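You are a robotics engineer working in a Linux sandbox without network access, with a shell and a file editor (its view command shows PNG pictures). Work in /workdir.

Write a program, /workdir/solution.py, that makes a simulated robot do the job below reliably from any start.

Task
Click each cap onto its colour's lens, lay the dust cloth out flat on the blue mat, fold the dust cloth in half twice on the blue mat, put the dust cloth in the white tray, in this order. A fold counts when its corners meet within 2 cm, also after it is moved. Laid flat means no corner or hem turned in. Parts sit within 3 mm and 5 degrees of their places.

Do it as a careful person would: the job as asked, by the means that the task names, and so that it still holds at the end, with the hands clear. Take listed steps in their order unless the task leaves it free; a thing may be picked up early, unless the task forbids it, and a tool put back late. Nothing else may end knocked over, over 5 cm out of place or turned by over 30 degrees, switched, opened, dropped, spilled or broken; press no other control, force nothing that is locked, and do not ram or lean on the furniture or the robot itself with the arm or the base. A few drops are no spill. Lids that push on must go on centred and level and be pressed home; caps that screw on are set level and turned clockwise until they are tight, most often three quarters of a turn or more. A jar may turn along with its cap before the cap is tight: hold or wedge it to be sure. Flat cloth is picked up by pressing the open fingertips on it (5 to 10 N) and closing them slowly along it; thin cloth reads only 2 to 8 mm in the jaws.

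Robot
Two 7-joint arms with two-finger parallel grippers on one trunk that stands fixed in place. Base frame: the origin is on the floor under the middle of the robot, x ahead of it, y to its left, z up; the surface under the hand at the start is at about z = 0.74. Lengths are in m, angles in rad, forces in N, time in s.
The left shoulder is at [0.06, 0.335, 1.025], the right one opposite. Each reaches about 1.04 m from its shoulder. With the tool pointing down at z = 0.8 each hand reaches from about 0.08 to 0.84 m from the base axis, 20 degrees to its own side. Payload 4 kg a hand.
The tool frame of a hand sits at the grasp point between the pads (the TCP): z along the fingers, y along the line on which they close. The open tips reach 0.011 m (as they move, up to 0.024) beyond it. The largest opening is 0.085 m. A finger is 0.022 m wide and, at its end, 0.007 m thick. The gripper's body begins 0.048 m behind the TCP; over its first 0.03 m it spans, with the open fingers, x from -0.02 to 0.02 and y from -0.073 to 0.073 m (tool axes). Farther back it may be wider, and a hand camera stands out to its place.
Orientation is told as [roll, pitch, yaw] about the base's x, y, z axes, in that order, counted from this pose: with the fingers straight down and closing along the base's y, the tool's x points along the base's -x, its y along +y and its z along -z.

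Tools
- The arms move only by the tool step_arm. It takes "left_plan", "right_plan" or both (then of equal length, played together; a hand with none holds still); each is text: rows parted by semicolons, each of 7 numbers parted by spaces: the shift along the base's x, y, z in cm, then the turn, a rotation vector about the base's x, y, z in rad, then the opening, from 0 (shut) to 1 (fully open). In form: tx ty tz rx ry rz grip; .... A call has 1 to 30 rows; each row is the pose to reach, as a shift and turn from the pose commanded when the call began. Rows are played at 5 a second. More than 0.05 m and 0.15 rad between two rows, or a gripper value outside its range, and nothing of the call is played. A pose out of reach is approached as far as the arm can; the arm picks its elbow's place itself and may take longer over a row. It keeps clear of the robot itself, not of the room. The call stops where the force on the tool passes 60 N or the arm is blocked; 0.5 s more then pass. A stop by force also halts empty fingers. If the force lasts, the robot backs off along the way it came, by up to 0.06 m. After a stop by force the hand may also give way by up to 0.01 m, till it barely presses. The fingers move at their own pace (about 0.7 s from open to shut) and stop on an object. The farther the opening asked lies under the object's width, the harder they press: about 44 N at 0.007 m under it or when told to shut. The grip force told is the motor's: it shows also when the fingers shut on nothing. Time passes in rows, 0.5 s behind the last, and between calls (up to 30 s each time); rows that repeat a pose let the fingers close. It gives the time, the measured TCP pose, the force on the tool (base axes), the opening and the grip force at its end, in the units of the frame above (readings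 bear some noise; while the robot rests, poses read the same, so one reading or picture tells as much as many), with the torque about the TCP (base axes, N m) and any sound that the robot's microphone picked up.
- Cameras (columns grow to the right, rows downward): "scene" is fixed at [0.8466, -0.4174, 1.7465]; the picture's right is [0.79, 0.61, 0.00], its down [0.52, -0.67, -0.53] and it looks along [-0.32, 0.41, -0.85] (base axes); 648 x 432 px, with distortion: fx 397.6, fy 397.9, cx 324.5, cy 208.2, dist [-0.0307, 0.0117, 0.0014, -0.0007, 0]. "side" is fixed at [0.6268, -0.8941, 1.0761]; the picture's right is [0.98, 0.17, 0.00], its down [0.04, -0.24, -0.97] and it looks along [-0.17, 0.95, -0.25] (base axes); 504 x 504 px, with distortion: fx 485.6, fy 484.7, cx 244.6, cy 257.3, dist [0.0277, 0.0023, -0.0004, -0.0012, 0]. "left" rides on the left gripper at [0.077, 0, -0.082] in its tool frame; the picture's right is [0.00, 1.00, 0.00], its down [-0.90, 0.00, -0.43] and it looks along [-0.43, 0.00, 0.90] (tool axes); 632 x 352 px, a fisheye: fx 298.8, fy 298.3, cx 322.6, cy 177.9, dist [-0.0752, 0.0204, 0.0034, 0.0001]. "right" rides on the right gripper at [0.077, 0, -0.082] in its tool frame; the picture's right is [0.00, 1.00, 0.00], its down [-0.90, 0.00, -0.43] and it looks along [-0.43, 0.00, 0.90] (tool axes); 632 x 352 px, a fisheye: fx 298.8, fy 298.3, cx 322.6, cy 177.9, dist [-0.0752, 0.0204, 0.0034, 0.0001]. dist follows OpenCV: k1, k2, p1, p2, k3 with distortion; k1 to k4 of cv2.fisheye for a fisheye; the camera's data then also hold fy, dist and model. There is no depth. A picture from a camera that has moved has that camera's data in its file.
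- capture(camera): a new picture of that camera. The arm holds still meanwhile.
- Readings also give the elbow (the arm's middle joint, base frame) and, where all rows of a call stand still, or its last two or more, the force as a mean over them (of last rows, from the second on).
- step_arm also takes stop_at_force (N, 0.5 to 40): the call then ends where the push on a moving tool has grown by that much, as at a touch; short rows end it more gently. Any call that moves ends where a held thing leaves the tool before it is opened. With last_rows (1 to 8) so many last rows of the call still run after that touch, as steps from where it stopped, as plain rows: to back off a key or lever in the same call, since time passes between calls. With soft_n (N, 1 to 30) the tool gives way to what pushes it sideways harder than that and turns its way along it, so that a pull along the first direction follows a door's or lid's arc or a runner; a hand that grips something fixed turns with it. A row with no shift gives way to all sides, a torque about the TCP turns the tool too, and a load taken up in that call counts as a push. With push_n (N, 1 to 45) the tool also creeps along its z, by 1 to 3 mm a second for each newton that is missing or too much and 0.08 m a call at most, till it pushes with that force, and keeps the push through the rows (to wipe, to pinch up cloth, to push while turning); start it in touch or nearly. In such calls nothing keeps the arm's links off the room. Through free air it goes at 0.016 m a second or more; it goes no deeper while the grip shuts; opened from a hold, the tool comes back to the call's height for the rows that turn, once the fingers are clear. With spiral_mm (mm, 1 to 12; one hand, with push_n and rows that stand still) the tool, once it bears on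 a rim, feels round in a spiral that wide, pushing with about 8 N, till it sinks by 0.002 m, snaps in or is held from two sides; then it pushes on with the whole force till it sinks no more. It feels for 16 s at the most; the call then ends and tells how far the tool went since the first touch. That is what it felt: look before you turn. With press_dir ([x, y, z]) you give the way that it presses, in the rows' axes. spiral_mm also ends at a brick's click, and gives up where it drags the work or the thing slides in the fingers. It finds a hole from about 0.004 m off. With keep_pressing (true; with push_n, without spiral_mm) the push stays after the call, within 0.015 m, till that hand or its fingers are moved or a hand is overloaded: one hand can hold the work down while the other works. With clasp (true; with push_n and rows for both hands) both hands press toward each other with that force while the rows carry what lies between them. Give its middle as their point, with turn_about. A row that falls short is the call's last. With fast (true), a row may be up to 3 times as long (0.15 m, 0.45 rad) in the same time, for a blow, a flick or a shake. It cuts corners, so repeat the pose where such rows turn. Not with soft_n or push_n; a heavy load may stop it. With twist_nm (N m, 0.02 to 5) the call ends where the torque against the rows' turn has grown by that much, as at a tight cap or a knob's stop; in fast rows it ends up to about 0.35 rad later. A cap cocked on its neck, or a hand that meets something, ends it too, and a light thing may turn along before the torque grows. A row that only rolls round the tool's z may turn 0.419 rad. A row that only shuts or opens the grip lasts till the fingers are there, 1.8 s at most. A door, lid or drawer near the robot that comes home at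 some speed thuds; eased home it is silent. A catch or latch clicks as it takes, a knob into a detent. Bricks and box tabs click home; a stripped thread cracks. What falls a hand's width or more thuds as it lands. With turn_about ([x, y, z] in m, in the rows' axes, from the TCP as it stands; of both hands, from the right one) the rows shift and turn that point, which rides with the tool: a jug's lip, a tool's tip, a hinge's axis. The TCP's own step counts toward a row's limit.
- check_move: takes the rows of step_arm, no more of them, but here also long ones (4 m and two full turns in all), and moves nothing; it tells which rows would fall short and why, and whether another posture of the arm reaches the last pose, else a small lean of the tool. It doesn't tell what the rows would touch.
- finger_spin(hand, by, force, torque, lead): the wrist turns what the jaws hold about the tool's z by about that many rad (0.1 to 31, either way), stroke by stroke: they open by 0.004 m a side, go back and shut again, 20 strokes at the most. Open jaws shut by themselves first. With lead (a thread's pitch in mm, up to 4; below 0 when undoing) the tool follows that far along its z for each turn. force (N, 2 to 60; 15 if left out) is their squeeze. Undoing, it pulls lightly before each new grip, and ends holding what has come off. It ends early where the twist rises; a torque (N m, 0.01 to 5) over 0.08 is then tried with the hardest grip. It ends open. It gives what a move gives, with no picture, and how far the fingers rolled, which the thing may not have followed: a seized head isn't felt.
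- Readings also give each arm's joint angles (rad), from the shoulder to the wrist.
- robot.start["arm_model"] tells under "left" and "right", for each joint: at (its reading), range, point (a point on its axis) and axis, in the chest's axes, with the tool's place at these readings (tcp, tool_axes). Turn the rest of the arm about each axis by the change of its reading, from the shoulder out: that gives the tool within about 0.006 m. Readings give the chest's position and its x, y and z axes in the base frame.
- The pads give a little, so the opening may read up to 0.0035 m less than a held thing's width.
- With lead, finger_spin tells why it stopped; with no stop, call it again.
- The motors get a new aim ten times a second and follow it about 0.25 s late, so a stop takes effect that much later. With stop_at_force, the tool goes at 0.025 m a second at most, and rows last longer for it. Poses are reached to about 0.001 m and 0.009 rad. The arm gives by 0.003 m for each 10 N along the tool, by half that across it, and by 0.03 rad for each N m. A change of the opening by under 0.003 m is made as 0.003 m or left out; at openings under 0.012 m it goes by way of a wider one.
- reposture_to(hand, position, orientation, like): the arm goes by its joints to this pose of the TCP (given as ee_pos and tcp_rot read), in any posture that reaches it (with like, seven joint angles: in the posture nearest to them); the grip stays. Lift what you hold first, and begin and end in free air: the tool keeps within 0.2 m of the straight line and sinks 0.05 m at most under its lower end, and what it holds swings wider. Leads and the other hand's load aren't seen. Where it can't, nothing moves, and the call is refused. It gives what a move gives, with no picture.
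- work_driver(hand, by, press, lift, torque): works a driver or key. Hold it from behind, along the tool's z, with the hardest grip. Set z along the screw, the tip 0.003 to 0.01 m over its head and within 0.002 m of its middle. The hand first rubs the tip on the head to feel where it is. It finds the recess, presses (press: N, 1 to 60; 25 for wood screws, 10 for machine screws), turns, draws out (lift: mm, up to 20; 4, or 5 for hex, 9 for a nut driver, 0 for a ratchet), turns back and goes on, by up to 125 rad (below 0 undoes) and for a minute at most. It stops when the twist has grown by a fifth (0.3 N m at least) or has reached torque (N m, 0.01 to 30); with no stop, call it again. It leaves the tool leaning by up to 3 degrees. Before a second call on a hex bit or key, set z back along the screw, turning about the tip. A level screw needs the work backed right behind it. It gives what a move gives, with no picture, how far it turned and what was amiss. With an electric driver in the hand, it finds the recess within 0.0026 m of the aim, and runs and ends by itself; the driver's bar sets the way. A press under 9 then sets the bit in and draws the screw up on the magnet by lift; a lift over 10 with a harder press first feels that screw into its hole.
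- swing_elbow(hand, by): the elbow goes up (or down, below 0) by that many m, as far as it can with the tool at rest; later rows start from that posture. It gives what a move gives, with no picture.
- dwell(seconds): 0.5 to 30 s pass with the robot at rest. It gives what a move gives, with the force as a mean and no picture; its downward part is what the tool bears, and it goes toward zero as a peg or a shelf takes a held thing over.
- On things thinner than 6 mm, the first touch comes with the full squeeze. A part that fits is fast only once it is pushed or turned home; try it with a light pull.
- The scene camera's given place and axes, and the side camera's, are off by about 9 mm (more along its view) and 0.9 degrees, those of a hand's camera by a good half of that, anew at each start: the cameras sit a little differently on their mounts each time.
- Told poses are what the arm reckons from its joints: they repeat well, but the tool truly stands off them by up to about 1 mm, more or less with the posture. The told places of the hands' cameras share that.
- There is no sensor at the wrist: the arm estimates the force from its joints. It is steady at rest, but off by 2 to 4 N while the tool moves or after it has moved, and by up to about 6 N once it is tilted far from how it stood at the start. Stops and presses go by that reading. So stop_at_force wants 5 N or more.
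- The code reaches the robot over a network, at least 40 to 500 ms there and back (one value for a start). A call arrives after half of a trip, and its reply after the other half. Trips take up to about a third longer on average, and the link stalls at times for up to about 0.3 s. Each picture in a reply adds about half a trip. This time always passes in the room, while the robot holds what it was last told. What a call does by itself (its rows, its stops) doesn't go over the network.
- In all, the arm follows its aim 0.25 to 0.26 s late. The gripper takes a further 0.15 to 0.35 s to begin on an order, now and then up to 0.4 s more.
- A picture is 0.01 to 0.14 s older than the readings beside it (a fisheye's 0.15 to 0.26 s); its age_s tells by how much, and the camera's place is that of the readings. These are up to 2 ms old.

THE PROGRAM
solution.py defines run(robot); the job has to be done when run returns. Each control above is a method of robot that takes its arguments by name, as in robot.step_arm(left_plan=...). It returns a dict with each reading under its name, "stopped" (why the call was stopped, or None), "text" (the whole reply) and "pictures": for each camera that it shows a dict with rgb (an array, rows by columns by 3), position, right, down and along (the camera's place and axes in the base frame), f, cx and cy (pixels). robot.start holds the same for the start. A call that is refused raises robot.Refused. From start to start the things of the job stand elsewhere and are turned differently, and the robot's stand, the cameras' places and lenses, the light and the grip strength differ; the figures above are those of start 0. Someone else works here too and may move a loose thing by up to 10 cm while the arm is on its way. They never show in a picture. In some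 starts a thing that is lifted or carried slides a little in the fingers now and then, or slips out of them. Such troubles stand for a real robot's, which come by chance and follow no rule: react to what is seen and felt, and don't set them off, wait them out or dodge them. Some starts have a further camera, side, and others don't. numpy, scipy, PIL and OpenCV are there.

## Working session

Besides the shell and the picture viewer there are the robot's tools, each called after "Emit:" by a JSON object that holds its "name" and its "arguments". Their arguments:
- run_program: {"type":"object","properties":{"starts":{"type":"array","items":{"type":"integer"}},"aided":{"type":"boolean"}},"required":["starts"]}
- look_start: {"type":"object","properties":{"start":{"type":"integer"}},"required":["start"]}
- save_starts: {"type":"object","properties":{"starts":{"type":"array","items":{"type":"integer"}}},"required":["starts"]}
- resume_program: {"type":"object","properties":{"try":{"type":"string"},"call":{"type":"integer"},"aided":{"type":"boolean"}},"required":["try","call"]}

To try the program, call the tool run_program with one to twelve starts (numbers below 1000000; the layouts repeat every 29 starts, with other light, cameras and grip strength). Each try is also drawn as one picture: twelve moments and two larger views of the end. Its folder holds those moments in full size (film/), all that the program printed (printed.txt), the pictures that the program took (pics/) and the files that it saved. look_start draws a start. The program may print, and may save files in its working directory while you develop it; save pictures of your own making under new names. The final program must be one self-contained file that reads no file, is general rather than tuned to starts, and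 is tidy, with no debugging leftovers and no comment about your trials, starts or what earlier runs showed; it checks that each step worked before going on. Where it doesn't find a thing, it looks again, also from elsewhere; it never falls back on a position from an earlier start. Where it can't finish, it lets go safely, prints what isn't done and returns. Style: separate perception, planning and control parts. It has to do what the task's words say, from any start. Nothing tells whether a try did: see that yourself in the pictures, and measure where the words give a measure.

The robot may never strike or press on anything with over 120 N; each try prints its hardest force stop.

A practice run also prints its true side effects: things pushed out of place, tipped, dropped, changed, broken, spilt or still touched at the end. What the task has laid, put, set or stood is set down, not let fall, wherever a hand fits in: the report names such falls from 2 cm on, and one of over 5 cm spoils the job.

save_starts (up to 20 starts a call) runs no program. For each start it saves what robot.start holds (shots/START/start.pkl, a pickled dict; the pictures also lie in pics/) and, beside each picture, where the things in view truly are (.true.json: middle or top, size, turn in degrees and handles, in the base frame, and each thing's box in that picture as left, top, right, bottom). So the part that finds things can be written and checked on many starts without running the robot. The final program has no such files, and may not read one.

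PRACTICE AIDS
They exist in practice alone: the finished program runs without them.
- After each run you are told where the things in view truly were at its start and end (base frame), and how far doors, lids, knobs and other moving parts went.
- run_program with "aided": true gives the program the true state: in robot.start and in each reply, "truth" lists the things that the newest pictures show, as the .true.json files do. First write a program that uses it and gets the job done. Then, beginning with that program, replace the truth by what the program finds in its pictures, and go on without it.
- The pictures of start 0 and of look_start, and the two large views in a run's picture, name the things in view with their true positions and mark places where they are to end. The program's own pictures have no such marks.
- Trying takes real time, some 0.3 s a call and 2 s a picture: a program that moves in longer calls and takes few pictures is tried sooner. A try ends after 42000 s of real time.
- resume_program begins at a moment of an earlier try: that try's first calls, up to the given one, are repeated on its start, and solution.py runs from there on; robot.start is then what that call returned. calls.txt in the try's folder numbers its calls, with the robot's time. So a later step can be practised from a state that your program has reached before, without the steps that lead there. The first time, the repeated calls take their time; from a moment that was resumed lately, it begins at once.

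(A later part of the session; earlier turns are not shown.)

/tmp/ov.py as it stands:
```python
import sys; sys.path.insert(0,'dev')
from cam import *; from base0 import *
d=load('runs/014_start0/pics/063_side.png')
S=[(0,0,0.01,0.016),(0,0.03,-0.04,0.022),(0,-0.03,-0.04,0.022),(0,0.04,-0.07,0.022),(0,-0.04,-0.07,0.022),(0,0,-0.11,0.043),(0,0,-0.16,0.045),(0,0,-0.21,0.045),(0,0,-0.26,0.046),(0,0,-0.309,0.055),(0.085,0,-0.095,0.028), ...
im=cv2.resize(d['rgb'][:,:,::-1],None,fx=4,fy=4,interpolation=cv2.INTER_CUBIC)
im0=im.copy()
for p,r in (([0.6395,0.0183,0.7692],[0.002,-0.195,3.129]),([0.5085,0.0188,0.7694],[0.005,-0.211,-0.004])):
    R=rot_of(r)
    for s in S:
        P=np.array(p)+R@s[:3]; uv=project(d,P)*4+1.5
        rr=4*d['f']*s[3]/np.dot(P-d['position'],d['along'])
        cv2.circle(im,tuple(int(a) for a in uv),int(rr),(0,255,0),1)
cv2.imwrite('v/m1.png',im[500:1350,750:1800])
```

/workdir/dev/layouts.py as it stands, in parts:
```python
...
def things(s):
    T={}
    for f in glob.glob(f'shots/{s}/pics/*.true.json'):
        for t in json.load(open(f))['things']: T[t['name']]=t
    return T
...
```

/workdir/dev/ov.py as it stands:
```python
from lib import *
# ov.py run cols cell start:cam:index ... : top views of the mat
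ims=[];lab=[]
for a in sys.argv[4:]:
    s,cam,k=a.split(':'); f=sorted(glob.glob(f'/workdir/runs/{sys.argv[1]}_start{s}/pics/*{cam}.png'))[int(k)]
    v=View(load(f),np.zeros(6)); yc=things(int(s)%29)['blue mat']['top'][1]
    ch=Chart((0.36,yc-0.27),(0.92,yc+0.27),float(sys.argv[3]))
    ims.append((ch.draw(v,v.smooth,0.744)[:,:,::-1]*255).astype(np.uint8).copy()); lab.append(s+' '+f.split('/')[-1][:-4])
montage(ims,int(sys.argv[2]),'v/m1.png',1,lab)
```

```bash
cd /workdir && cat src/40_capjob.py src/12_table.py; cat dev/lib.py; ls runs | tail -30
```

```text
# ---------------------------------------------------------------------------
# Control: the caps
# ---------------------------------------------------------------------------

DOWNWARD = [0, 0, -1]


class Capping:
    """The right hand puts each cap on its lens."""

    hand = "right"

    def __init__(self, arms, site):
        self.arms, self.mat = arms, site.mats[self.hand]
        front, side = self.mat.x - self.mat.length / 2, self.mat.y - self.mat.width / 2
        chart = Chart((front - 0.03, side - 0.4), (front + 0.44, side + 0.03), 0.002)
        views = site.views[self.hand][1:]
        self.lenses = find_lenses(views, chart, self.mat)
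        if len(self.lenses) < len(CAP_COLOURS):
            site.visit({self.hand: search_poses(self.mat, (front + 0.1, side - 0.05))[:3]})
            self.lenses = {**find_lenses(site.views[self.hand][-3:], chart, self.mat), **self.lenses}
        if not self.lenses:
            raise Trouble("the lenses are not in sight")
        lenses = list(self.lenses.values())
        self.caps = {colour: cap for colour in CAP_COLOURS if (cap := agreed_cap(views, colour, lenses))}
        self.obstacles = Obstacles(chart, clutter(views, chart) & (chart.xy[..., 0] > front), lenses, self.caps.values())
        self.carry_z = max(lens.top for lens in lenses) + 0.018

    def cap_all(self):
        """Gives the colours that are left undone."""
        return [colour for colour in CAP_COLOURS if colour not in self.lenses or not self.cap(colour)]

    def cap(self, colour):
        for _ in range(8):
            try:
                self.put_on(colour, self.pick(colour))
                return True
            except Trouble as trouble:
                print(f"{colour} cap: {trouble}")
                self.rise()
        return False

    def move(self, pose, **options):
        return self.arms.follow([{self.hand: pose}], **options)

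    def set_grip(self, grip):
        self.move(self.arms.pose(self.hand)._replace(grip=grip))

    def look(self):
        return self.arms.look(self.hand)[0]

    def rise(self):
        now = self.arms.pose(self.hand)
        self.move(now._replace(p=point(now.p, max(now.p[2], self.carry_z + TIP_AHEAD + 0.003))))

    def yaw_for(self, colour, pose_at):
        others = [cap for name, cap in self.caps.items() if name != colour]
        return best_yaw(self.hand, pose_at, lambda *shape: self.obstacles.clearance(*shape, others),
                        self.arms.winding(self.hand))

    def search(self, colour):
        """Looks from above, and from several places, for a cap that is not where it was."""
        self.rise()
        near = self.caps.pop(colour).xy if colour in self.caps else self.lenses[colour].xy
        poses = search_poses(self.mat, near)
        poses[:2] = sorted(poses[:2], key=lambda pose: abs(winding(self.hand, pose) - self.arms.winding(self.hand)))
        for pose in poses:
            self.arms.travel({self.hand: pose})
            view = self.look()
            self.caps.update({name: found[0] for name in [*self.caps, colour]
                              if (found := find_caps(view, name, self.lenses.values()))})
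            if colour in self.caps:
                return
        raise Trouble("it is not in sight")

    def pick(self, colour):
        """Takes a cap from the table; gives the middle of its underside in the tool frame."""
        if colour not in self.caps:
            self.search(colour)
        cap = self.caps[colour]
        grip, middle = cap_grip(cap), point(cap.xy, TABLE_Z)
        yaw = self.yaw_for(colour, lambda yaw: cap_pose(middle, yaw, grip))
        log(colour, cap, DEBUG["yaw"])  # DEV
        self.arms.travel({self.hand: cap_pose(point(cap.xy, self.carry_z), yaw, grip)})
        offset = self.grasp(colour, middle, yaw)
        if offset is None:
            self.search(colour)
            raise Trouble("it was not between the fingers")
        self.rise()
        return offset

    def grasp(self, colour, middle, yaw):
        """Lowers the open fingers round a cap and shuts them if it is still there."""
        cap = self.caps[colour]
        down = cap_pose(middle, yaw, 2 * cap.radius / FULL_OPENING)._replace(grip=cap_grip(cap))
        self.move(down._replace(p=down.p + 0.025 * UP))
        self.move(down, stop_at_force=8)
        middle = middle + max(0, self.arms.pose(self.hand).p[2] - down.p[2] - 0.001) * UP
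        there = cap_near(self.look(), colour, middle, cap.radius)
        log(" grasp", middle, there, DEBUG.get("held"))  # DEV
        if there is None or np.linalg.norm(there - middle) > 0.005:
            return None
        self.set_grip(0)
        there = cap_near(self.look(), colour, middle, cap.radius)
        if there is None or abs(self.arms.width(self.hand) - 2 * cap.radius) > 0.004:
            self.set_grip(down.grip)
            return None
        pose = self.arms.pose(self.hand)
        return (there - pose.p) @ pose.R

    def put_on(self, colour, offset):
        """Carries the held cap to its lens and clicks it on."""
        lens, cap = self.lenses[colour], self.caps[colour]
        grip = cap_grip(cap)
        R = tool(self.yaw_for(colour, lambda yaw: cap_pose(point(lens.xy, lens.top + 0.015), yaw, grip)), CAP_TILT)
        above = point(lens.xy, self.carry_z)
        self.arms.travel({self.hand: Pose(above - R @ offset, R, 0)})
        there = cap_near(self.look(), colour, above, cap.radius)
        log(" carry", DEBUG["yaw"], "slid", there is not None and there - above, DEBUG["held"], self.arms.width(self.hand))  # DEV
        if self.arms.width(self.hand) < cap.radius:
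            self.search(colour)
            raise Trouble("it left the fingers on the way")
        if there is None or np.linalg.norm(there - above) > 0.0035:
            self.put_back(colour, offset)
            raise Trouble("it has slid in the fingers")
        snaps = self.arms.snaps
        if not self.seat(lens, R, offset):
            self.put_back(colour, offset)
            raise Trouble("it did not find its seat")
        self.set_grip(grip)
        self.rise()
        if self.arms.snaps == snaps:
            self.press_home(colour)
        seat = cap_seat(self.look(), colour, lens)
        log(" seat", self.arms.snaps - snaps, seat, DEBUG["seat"], true_cap(self.arms, colour))  # DEV
        if seat == "home" or seat == "proud" and self.arms.snaps > snaps:
            del self.caps[colour]
        elif seat == "proud":
            self.take_off(colour)
            raise Trouble("it sat askew")
        else:
            self.search(colour)
            raise Trouble("it is not on its lens")

    def seat(self, lens, R, offset):
        """Feels for the barrel with the held cap; tells whether the cap has sunk over it."""
        for _ in range(2):
            self.move(Pose(point(lens.xy, lens.top + 0.003) - R @ offset, R, 0))
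            self.arms.play({self.hand: [self.arms.pose(self.hand)] * 12}, push_n=14, press_dir=DOWNWARD, spiral_mm=5)
            depth = lens.top - (self.arms.pose(self.hand).p + R @ offset)[2]
            log(" push depth %.4f" % depth, self.arms.force(self.hand)[2], [l[-28:] for l in self.arms.reading["text"].splitlines() if "went since" in l], str(self.arms.reading["stopped"])[30:75])  # DEV
            if depth > 0.005:
                return True
        return False

    def put_back(self, colour, offset):
        """Sets the held cap down where it was first taken from, which levels it again."""
        self.rise()
        middle, grip = point(self.caps[colour].xy, TABLE_Z), cap_grip(self.caps[colour])
        R = tool(self.yaw_for(colour, lambda yaw: cap_pose(middle, yaw, grip)), CAP_TILT)
        self.arms.travel({self.hand: Pose(point(middle, self.carry_z) - R @ offset, R, 0)})
        self.move(Pose(middle + 0.025 * UP - R @ offset, R, 0))
        self.move(Pose(middle - 0.004 * UP - R @ offset, R, 0), stop_at_force=8)
        self.set_grip(grip)
        self.search(colour)

    def take_off(self, colour):
        """Lifts a cap that sits askew off its lens and sets it down."""
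        lens, grip = self.lenses[colour], cap_grip(self.caps[colour])
        middle = point(lens.xy, lens.shoulder + 0.004)
        pose = cap_pose(middle, self.yaw_for(colour, lambda yaw: cap_pose(middle + 0.025 * UP, yaw, grip)), grip)
        self.arms.travel({self.hand: pose._replace(p=pose.p + 0.04 * UP)})
        self.move(pose, stop_at_force=8)
        self.set_grip(0)
        self.put_back(colour, (middle - pose.p) @ pose.R)

    def press_home(self, colour):
        """Presses on a cap with the shut fingertips, harder each time, till it snaps."""
        lens, snaps = self.lenses[colour], self.arms.snaps
        top = point(lens.xy, lens.shoulder + CAP_HEIGHT + 0.002)
        yaw = self.yaw_for(colour, lambda yaw: pressing_pose(top + 0.015 * UP, yaw))
        self.set_grip(0)
        self.arms.travel({self.hand: pressing_pose(top + 0.015 * UP, yaw)})
        self.move(pressing_pose(top - 0.01 * UP, yaw), stop_at_force=8)
        self.arms.play({self.hand: [self.arms.pose(self.hand)] * 10}, push_n=45, press_dir=DOWNWARD, keep_pressing=True)
        log(" press", self.arms.snaps - snaps, self.arms.force(self.hand) / 1000, self.arms.pose(self.hand).p - top)  # DEV
        if self.arms.snaps == snaps:
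            now = self.arms.pose(self.hand)
            self.arms.follow([{self.hand: now._replace(p=now.p - 0.0035 * UP)}], step=0.001)
            log(" more", self.arms.snaps - snaps, self.arms.force(self.hand) / 1000, self.arms.pose(self.hand).p - top)  # DEV
        self.move(pressing_pose(top + 0.02 * UP, yaw))
        self.move(cap_pose(top + 0.025 * UP, yaw, 1))


class Chart:
    """A square grid over a part of the table: rows along x, columns along y."""

    def __init__(self, low, high, cell):
        self.low, self.cell = np.array(low, float), cell
        self.xy = np.stack(np.meshgrid(*(np.arange(a, b, cell) for a, b in zip(low, high)), indexing="ij"), -1)

    def draw(self, view, image, z):
        """An image of a view as it would look from straight above, were all of it at the level z."""
        pixels = view.project(np.dstack([self.xy, np.full(self.xy.shape[:2], z)])).astype(np.float32)
        return cv2.remap(image.astype(np.float32), pixels[..., 0], pixels[..., 1], cv2.INTER_LINEAR)

    def place(self, cells):
        return self.low + self.cell * np.asarray(cells, float)

    def read(self, image, xy):
        cells = np.moveaxis((np.asarray(xy, float) - self.low) / self.cell, -1, 0)
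        return ndimage.map_coordinates(image.astype(np.float32), cells.reshape(2, -1), order=1).reshape(cells.shape[1:])


def grown(mask, pixels):
    size = 2 * abs(pixels) + 1
    change = cv2.dilate if pixels > 0 else cv2.erode
    return change(mask.astype(np.uint8), cv2.getStructuringElement(cv2.MORPH_ELLIPSE, (size, size))) > 0


def patches(mask, least=1):
    """The connected parts of a mask, the largest first."""
    count, labels, stats, _ = cv2.connectedComponentsWithStats(mask.astype(np.uint8))
    sizes = stats[1:, cv2.CC_STAT_AREA]
    return [labels == k + 1 for k in np.argsort(-sizes) if sizes[k] >= least]


def within(mask, pixels):
    columns, rows = np.round(pixels).astype(int).T
    return mask[rows.clip(0, mask.shape[0] - 1), columns.clip(0, mask.shape[1] - 1)]


# ---------------------------------------------------------------------------
# Perception: the mat and the cameras' mounts
# ---------------------------------------------------------------------------

class Rectangle(namedtuple("Rectangle", "x y yaw length width")):
    @property
    def middle(self):
        return np.array([self.x, self.y])

    @property
    def axes(self):
        return np.array([heading(self.yaw), heading(self.yaw + np.pi / 2)])

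    @property
    def corners(self):
        signs = np.array([[-1, -1], [1, -1], [1, 1], [-1, 1]])
        return self.middle + (signs * [self.length / 2, self.width / 2]) @ self.axes

    def outside(self, xy):
        """How far points lie outside it; below 0 inside."""
        return (np.abs((xy - self.middle) @ self.axes.T) - [self.length / 2, self.width / 2]).max(-1)

    @classmethod
    def around(cls, xy):
        """The smallest one round some points, with its length along the side nearest to x."""
        middle, size, degrees = cv2.minAreaRect(np.float32(xy) * 1000)
        quarters = round(degrees / 90)
        length, width = size[::-1] if quarters % 2 else size
        return cls(middle[0] / 1000, middle[1] / 1000, np.radians(degrees - 90 * quarters), length / 1000, width / 1000)


def rough_mat(views):
    """The largest area of the mat's colour that the views show on the table."""
    chart = Chart((0.3, -0.9), (1.1, 0.9), 0.005)
    seen = np.max([chart.draw(view, grown(view.paint("mat"), -1), MAT_Z) for view in views], 0) > 0.5
    found = patches(grown(grown(seen, -3), 3), 2000)
    if not found:
        raise Trouble("the blue mat is not in sight")
    return Rectangle.around(chart.xy[found[0]])


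def mat_border(view, mat):
    """Rays to where the mat meets the bare table."""
    pixels = view.edges("mat")
    beside_table = grown(grown(view.paint("table"), -1), 4) & ~grown(grown(view.paint("cloth"), -1), 5)
    pixels = pixels[within(grown(grown(view.paint("mat"), -2), 5) & beside_table, pixels)]
    rays = view.bearings(pixels)
    xy = view.on_level(rays, MAT_Z)
    place = view.frame()[0]
    steep = np.linalg.norm(xy - place[:2], axis=1) < 1.4 * (place[2] - MAT_Z)
    return rays[steep & (np.abs(mat.outside(xy)) < 0.04)][::2]


def calibrate(views, mat, doubt=0.01):
    """Fits one camera's mount so that all its views agree on a mat, known to within some doubt; gives the mat."""
    borders = [mat_border(view, mat) for view in views]

    def errors(guess):
        mount, shape = guess[:6], Rectangle(*guess[6:])
        gaps = [np.minimum(*(shape.outside(view.on_level(rays, z, mount)) for z in (TABLE_Z, MAT_Z)))
                for view, rays in zip(views, borders)]
        return np.concatenate(gaps)

    spread = [0.005, 0.005, 0.008] + [0.009] * 3 + [doubt * share for share in (1, 1, 2, 1.5, 1.5)]
    guess = fit(errors, [0] * 6 + list(mat), spread, narrowing(0.02, 0.001))
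    views[0].mount[:] = guess[:6]
    DEBUG.update(cal=np.median(np.abs(errors(guess))), n=[len(b) for b in borders])  # DEV
    return Rectangle(*guess[6:])



def table_front(views, mat):
    """The x of the table's front edge: where the colour next changes on the way from the mat to the robot."""
    front = mat.x - mat.length / 2
    chart = Chart((front - 0.07, mat.y - mat.width / 2), (front - 0.003, mat.y + mat.width / 2), 0.001)
    change = 0
    for view in views:
        place = view.frame()[0]
        if abs(place[0] - front) < place[2] - TABLE_Z:
            seen = chart.draw(view, view.smooth, TABLE_Z)
            on_table = (chart.draw(view, view.paint("table"), TABLE_Z)[-5:] > 0.99).all(0) & seen.any(2).all(0)
            steps = np.linalg.norm(ndimage.gaussian_filter1d(seen, 1, axis=0, order=1), axis=2)
            change = change + np.minimum(steps[:, on_table], 0.02).sum(1)
    DEBUG["front"] = change  # DEV
    return chart.low[0] + chart.cell * np.argmax(change[:-4]) if np.max(change) > 1 else None
import sys,glob,json,pickle; sys.path.insert(0,'/workdir/dev'); sys.path.insert(0,'/workdir')
from cam import load; from layouts import things; from montage import montage
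for _f in sorted(glob.glob('/workdir/src/[0-8]*.py')): exec(compile(open(_f).read(),_f,'exec'))
046_start1
046_start11
046_start16
047_start0
047_start10
047_start12
047_start14
047_start18
047_start20
047_start25
047_start3
047_start7
048_start0
048_start12
048_start14
048_start18
048_start20
048_start25
048_start3
048_start7
049_start0
049_start1
049_start12
049_start14
049_start18
049_start20
049_start25
049_start3
049_start7
049_start9
```

View /workdir/start0/pics/000_scene.png

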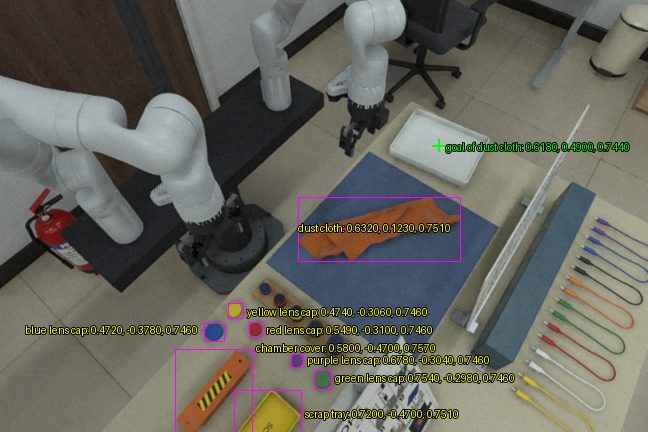

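```bash
cd /workdir && for d in runs/049_start*; do echo "== ${d##*start}"; grep -E "BUNDLE" $d/log.txt | cut -c1-90; grep "CLOTH overview" $d/log.txt | sed -n 2p | cut -c1-130; done; ls runs/049_start1/pics; cd dev; python3 ov.py 049 3 0.0015 1:left:5 12:left:5 9:left:5 14:left:5 14:right:5 12:right:5 2>&1 | tail -3
```

```text
== 0
BUNDLE 0 tilt 0.00 w0 0.0 (r c0 w0.0 [-13.1 24 22])
BUNDLE 1 tilt 0.00 w0 1.6 (r c0 w1.6 [-18.3 0.8 1.0])
BUNDLE 2 tilt 0.00 w0 1.6 (r c0 w1.6 [-18.4 25 5.9])
BUNDLE 3 tilt 0.00 w0 1.6 (r c0 w1.6 [-43 3.8 -10.7])
BUNDLE 0 tilt -0.30 w0 0.0 (l c1 w0.0 [-21 24 7.9])
BUNDLE 1 tilt -0.30 w0 0.0 (l c1 w0.0 [-23 21 12.0])
BUNDLE 2 tilt -0.30 w0 0.0 (l c1 w0.0 [-20.0 18.4 9.8])
BUNDLE 3 tilt -0.30 w0 1.6 (l c1 w0.0 [-24 23 10.6])
 CLOTH overview t143 [880 -144 743] [639 -158 746] [644 20.0 752] [490 -162 743] open 0.42 top 0.776
== 1
BUNDLE 0 tilt 0.00 w0 0.0 (r c0 w0.0 [-9.8 33 21])
BUNDLE 1 tilt 0.00 w0 2.5 (r c0 w2.5 [-16.2 9.7 14.0])
BUNDLE 0 tilt -0.30 w0 2.5 (l c1 w2.1 [-9.9 14.1 16.4])
 CLOTH overview t85 [887 -154 743] [844 103 746] [489 144 743] [491 -156 743] open 1.00 top 0.752
== 12
BUNDLE 0 tilt 0.00 w0 2.4 (r c0 w2.4 [-11.6 -0.5 -0.4])
BUNDLE 0 tilt -0.55 w0 8.4 (l c1 w1.9 [-4.3 10.3 10.4])
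 CLOTH overview t73 [859 -156 743] [872 133 743] [488 174 743] [464 -123 743] open 1.00 top 0.758
== 14
BUNDLE 0 tilt 0.00 w0 4.7 (r c0 w2.3 [-10.1 0.8 0.6])
BUNDLE 0 tilt -0.42 w0 5.7 (l c1 w0.0 [5.6 14.3 37])
BUNDLE 1 tilt -0.42 w0 2.1 (l c1 w2.1 [23 13.9 16.5])
 CLOTH overview t89 [868 -183 743] [864 85 743] [502 139 743] [474 -158 745] open 0.95 top 0.762
== 18
BUNDLE 0 tilt 0.00 w0 2.4 (r c0 w2.4 [-10.0 1.1 -0.0])
BUNDLE 0 tilt -0.30 w0 2.4 (l c1 w2.4 [-15.0 6.6 10.9])
 CLOTH overview t64 [861 -119 743] [872 171 743] [474 192 743] [464 -107 743] open 1.00 top 0.749
== 20
BUNDLE 0 tilt 0.00 w0 2.5 (r c0 w2.5 [-11.2 0.5 -0.3])
BUNDLE 0 tilt -0.30 w0 2.5 (l c1 w2.0 [-16.8 5.8 8.7])
 CLOTH overview t76 [849 -146 743] [867 145 743] [469 174 743] [452 -124 743] open 1.00 top 0.748
== 25
BUNDLE 0 tilt 0.00 w0 1.9 (r c0 w1.9 [-13.1 0.5 0.7])
BUNDLE 0 tilt -0.50 w0 7.7 (l c1 w0.0 [-13.4 11.5 32])
BUNDLE 1 tilt -0.50 w0 2.5 (l c1 w1.9 [0.6 0.0 5.3])
 CLOTH overview t90 [857 -151 743] [848 145 743] [450 140 743] [457 -159 743] open 1.00 top 0.748
== 3
BUNDLE 0 tilt 0.00 w0 2.4 (r c0 w2.4 [-11.9 0.3 0.7])
BUNDLE 0 tilt -0.30 w0 1.9 (l c1 w1.9 [-18.5 5.9 8.1])
 CLOTH overview t70 [862 -149 743] [877 140 743] [483 175 743] [463 -124 743] open 1.00 top 0.750
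== 7
BUNDLE 0 tilt 0.00 w0 2.4 (r c0 w2.4 [-13.2 -0.6 0.5])
BUNDLE 0 tilt -0.45 w0 2.4 (l c1 w2.4 [-12.8 10.8 9.0])
 CLOTH overview t63 [849 -199 743] [858 94 743] [459 109 743] [452 -190 743] open 1.00 top 0.749
== 9
BUNDLE 0 tilt 0.00 w0 2.4 (r c0 w2.4 [-11.7 0.8 0.3])
BUNDLE 0 tilt -0.30 w0 2.0 (l c1 w2.0 [-10.7 5.4 12.5])
 CLOTH overview t65 [856 -155 743] [875 122 743] [487 178 743] [460 -119 743] open 1.00 top 0.756
000_left.json
000_left.png
000_right.json
000_right.png
000_scene.json
000_scene.png
000_side.json
000_side.png
003_left.json
003_left.png
004_right.json
004_right.png
008_left.json
008_left.png
010_right.json
010_right.png
014_left.json
014_left.png
015_right.json
015_right.png
019_left.json
019_left.png
020_right.json
020_right.png
024_left.json
024_left.png
025_right.json
025_right.png
057_left.json
057_left.png
058_right.json
058_right.png
091_left.json
091_left.png
092_right.json
092_right.png
    v=View(load(f),np.zeros(6)); yc=things(int(s)%29)['blue mat']['top'][1]
                                    ~~~~~~~~~~~~~~~~~^^^^^^^^^^^^
KeyError: 'blue mat'
```

```bash
cd /workdir/dev && cat layouts.py; python3 -c "
from layouts import things
print(things(1).keys()); print(things(12).keys())"
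```

```text
import json,numpy as np,glob
def things(s):
    T={}
    for f in glob.glob(f'shots/{s}/pics/*.true.json'):
        for t in json.load(open(f))['things']: T[t['name']]=t
    return T
if __name__=='__main__':
  for s in range(29):
    T=things(s); t=T['white tray']; m=T['blue mat']
    t['top']=t.get('top') or t.get('centre'); x,y,_=t['top']
    a=np.array([x-0.08,y+0.07,0.92])-[0.06,-0.335,1.025]; b=np.array([x-0.08,y-0.075,0.76])-[0.06,-0.335,1.025]
    print(s,t['top'],t['yaw'],m['top'][1],'start %.3f end %.3f'%(np.linalg.norm(a),np.linalg.norm(b)))
dict_keys([])
dict_keys([])
```

```bash
cd /workdir && python3 dev/ov.py 049 3 0.0015 1:left:5 12:left:5 9:left:5 14:left:5 14:right:5 12:right:5 2>&1 | tail -3
```

```text
(no output)
```

View /workdir/v/m1.png

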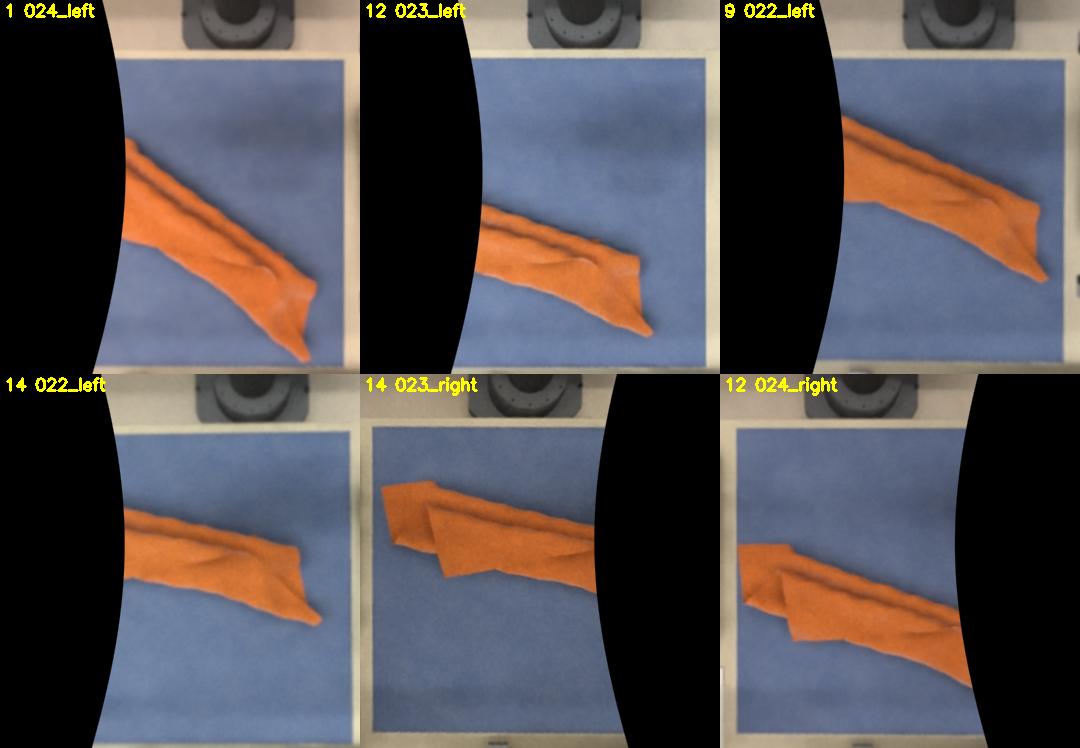

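```bash
cd /workdir && python3 dev/ov.py 049 3 0.0015 1:left:6 12:left:6 9:left:6 14:left:6 14:right:6 12:right:6 2>&1 | tail -3
```

```text
(no output)
```

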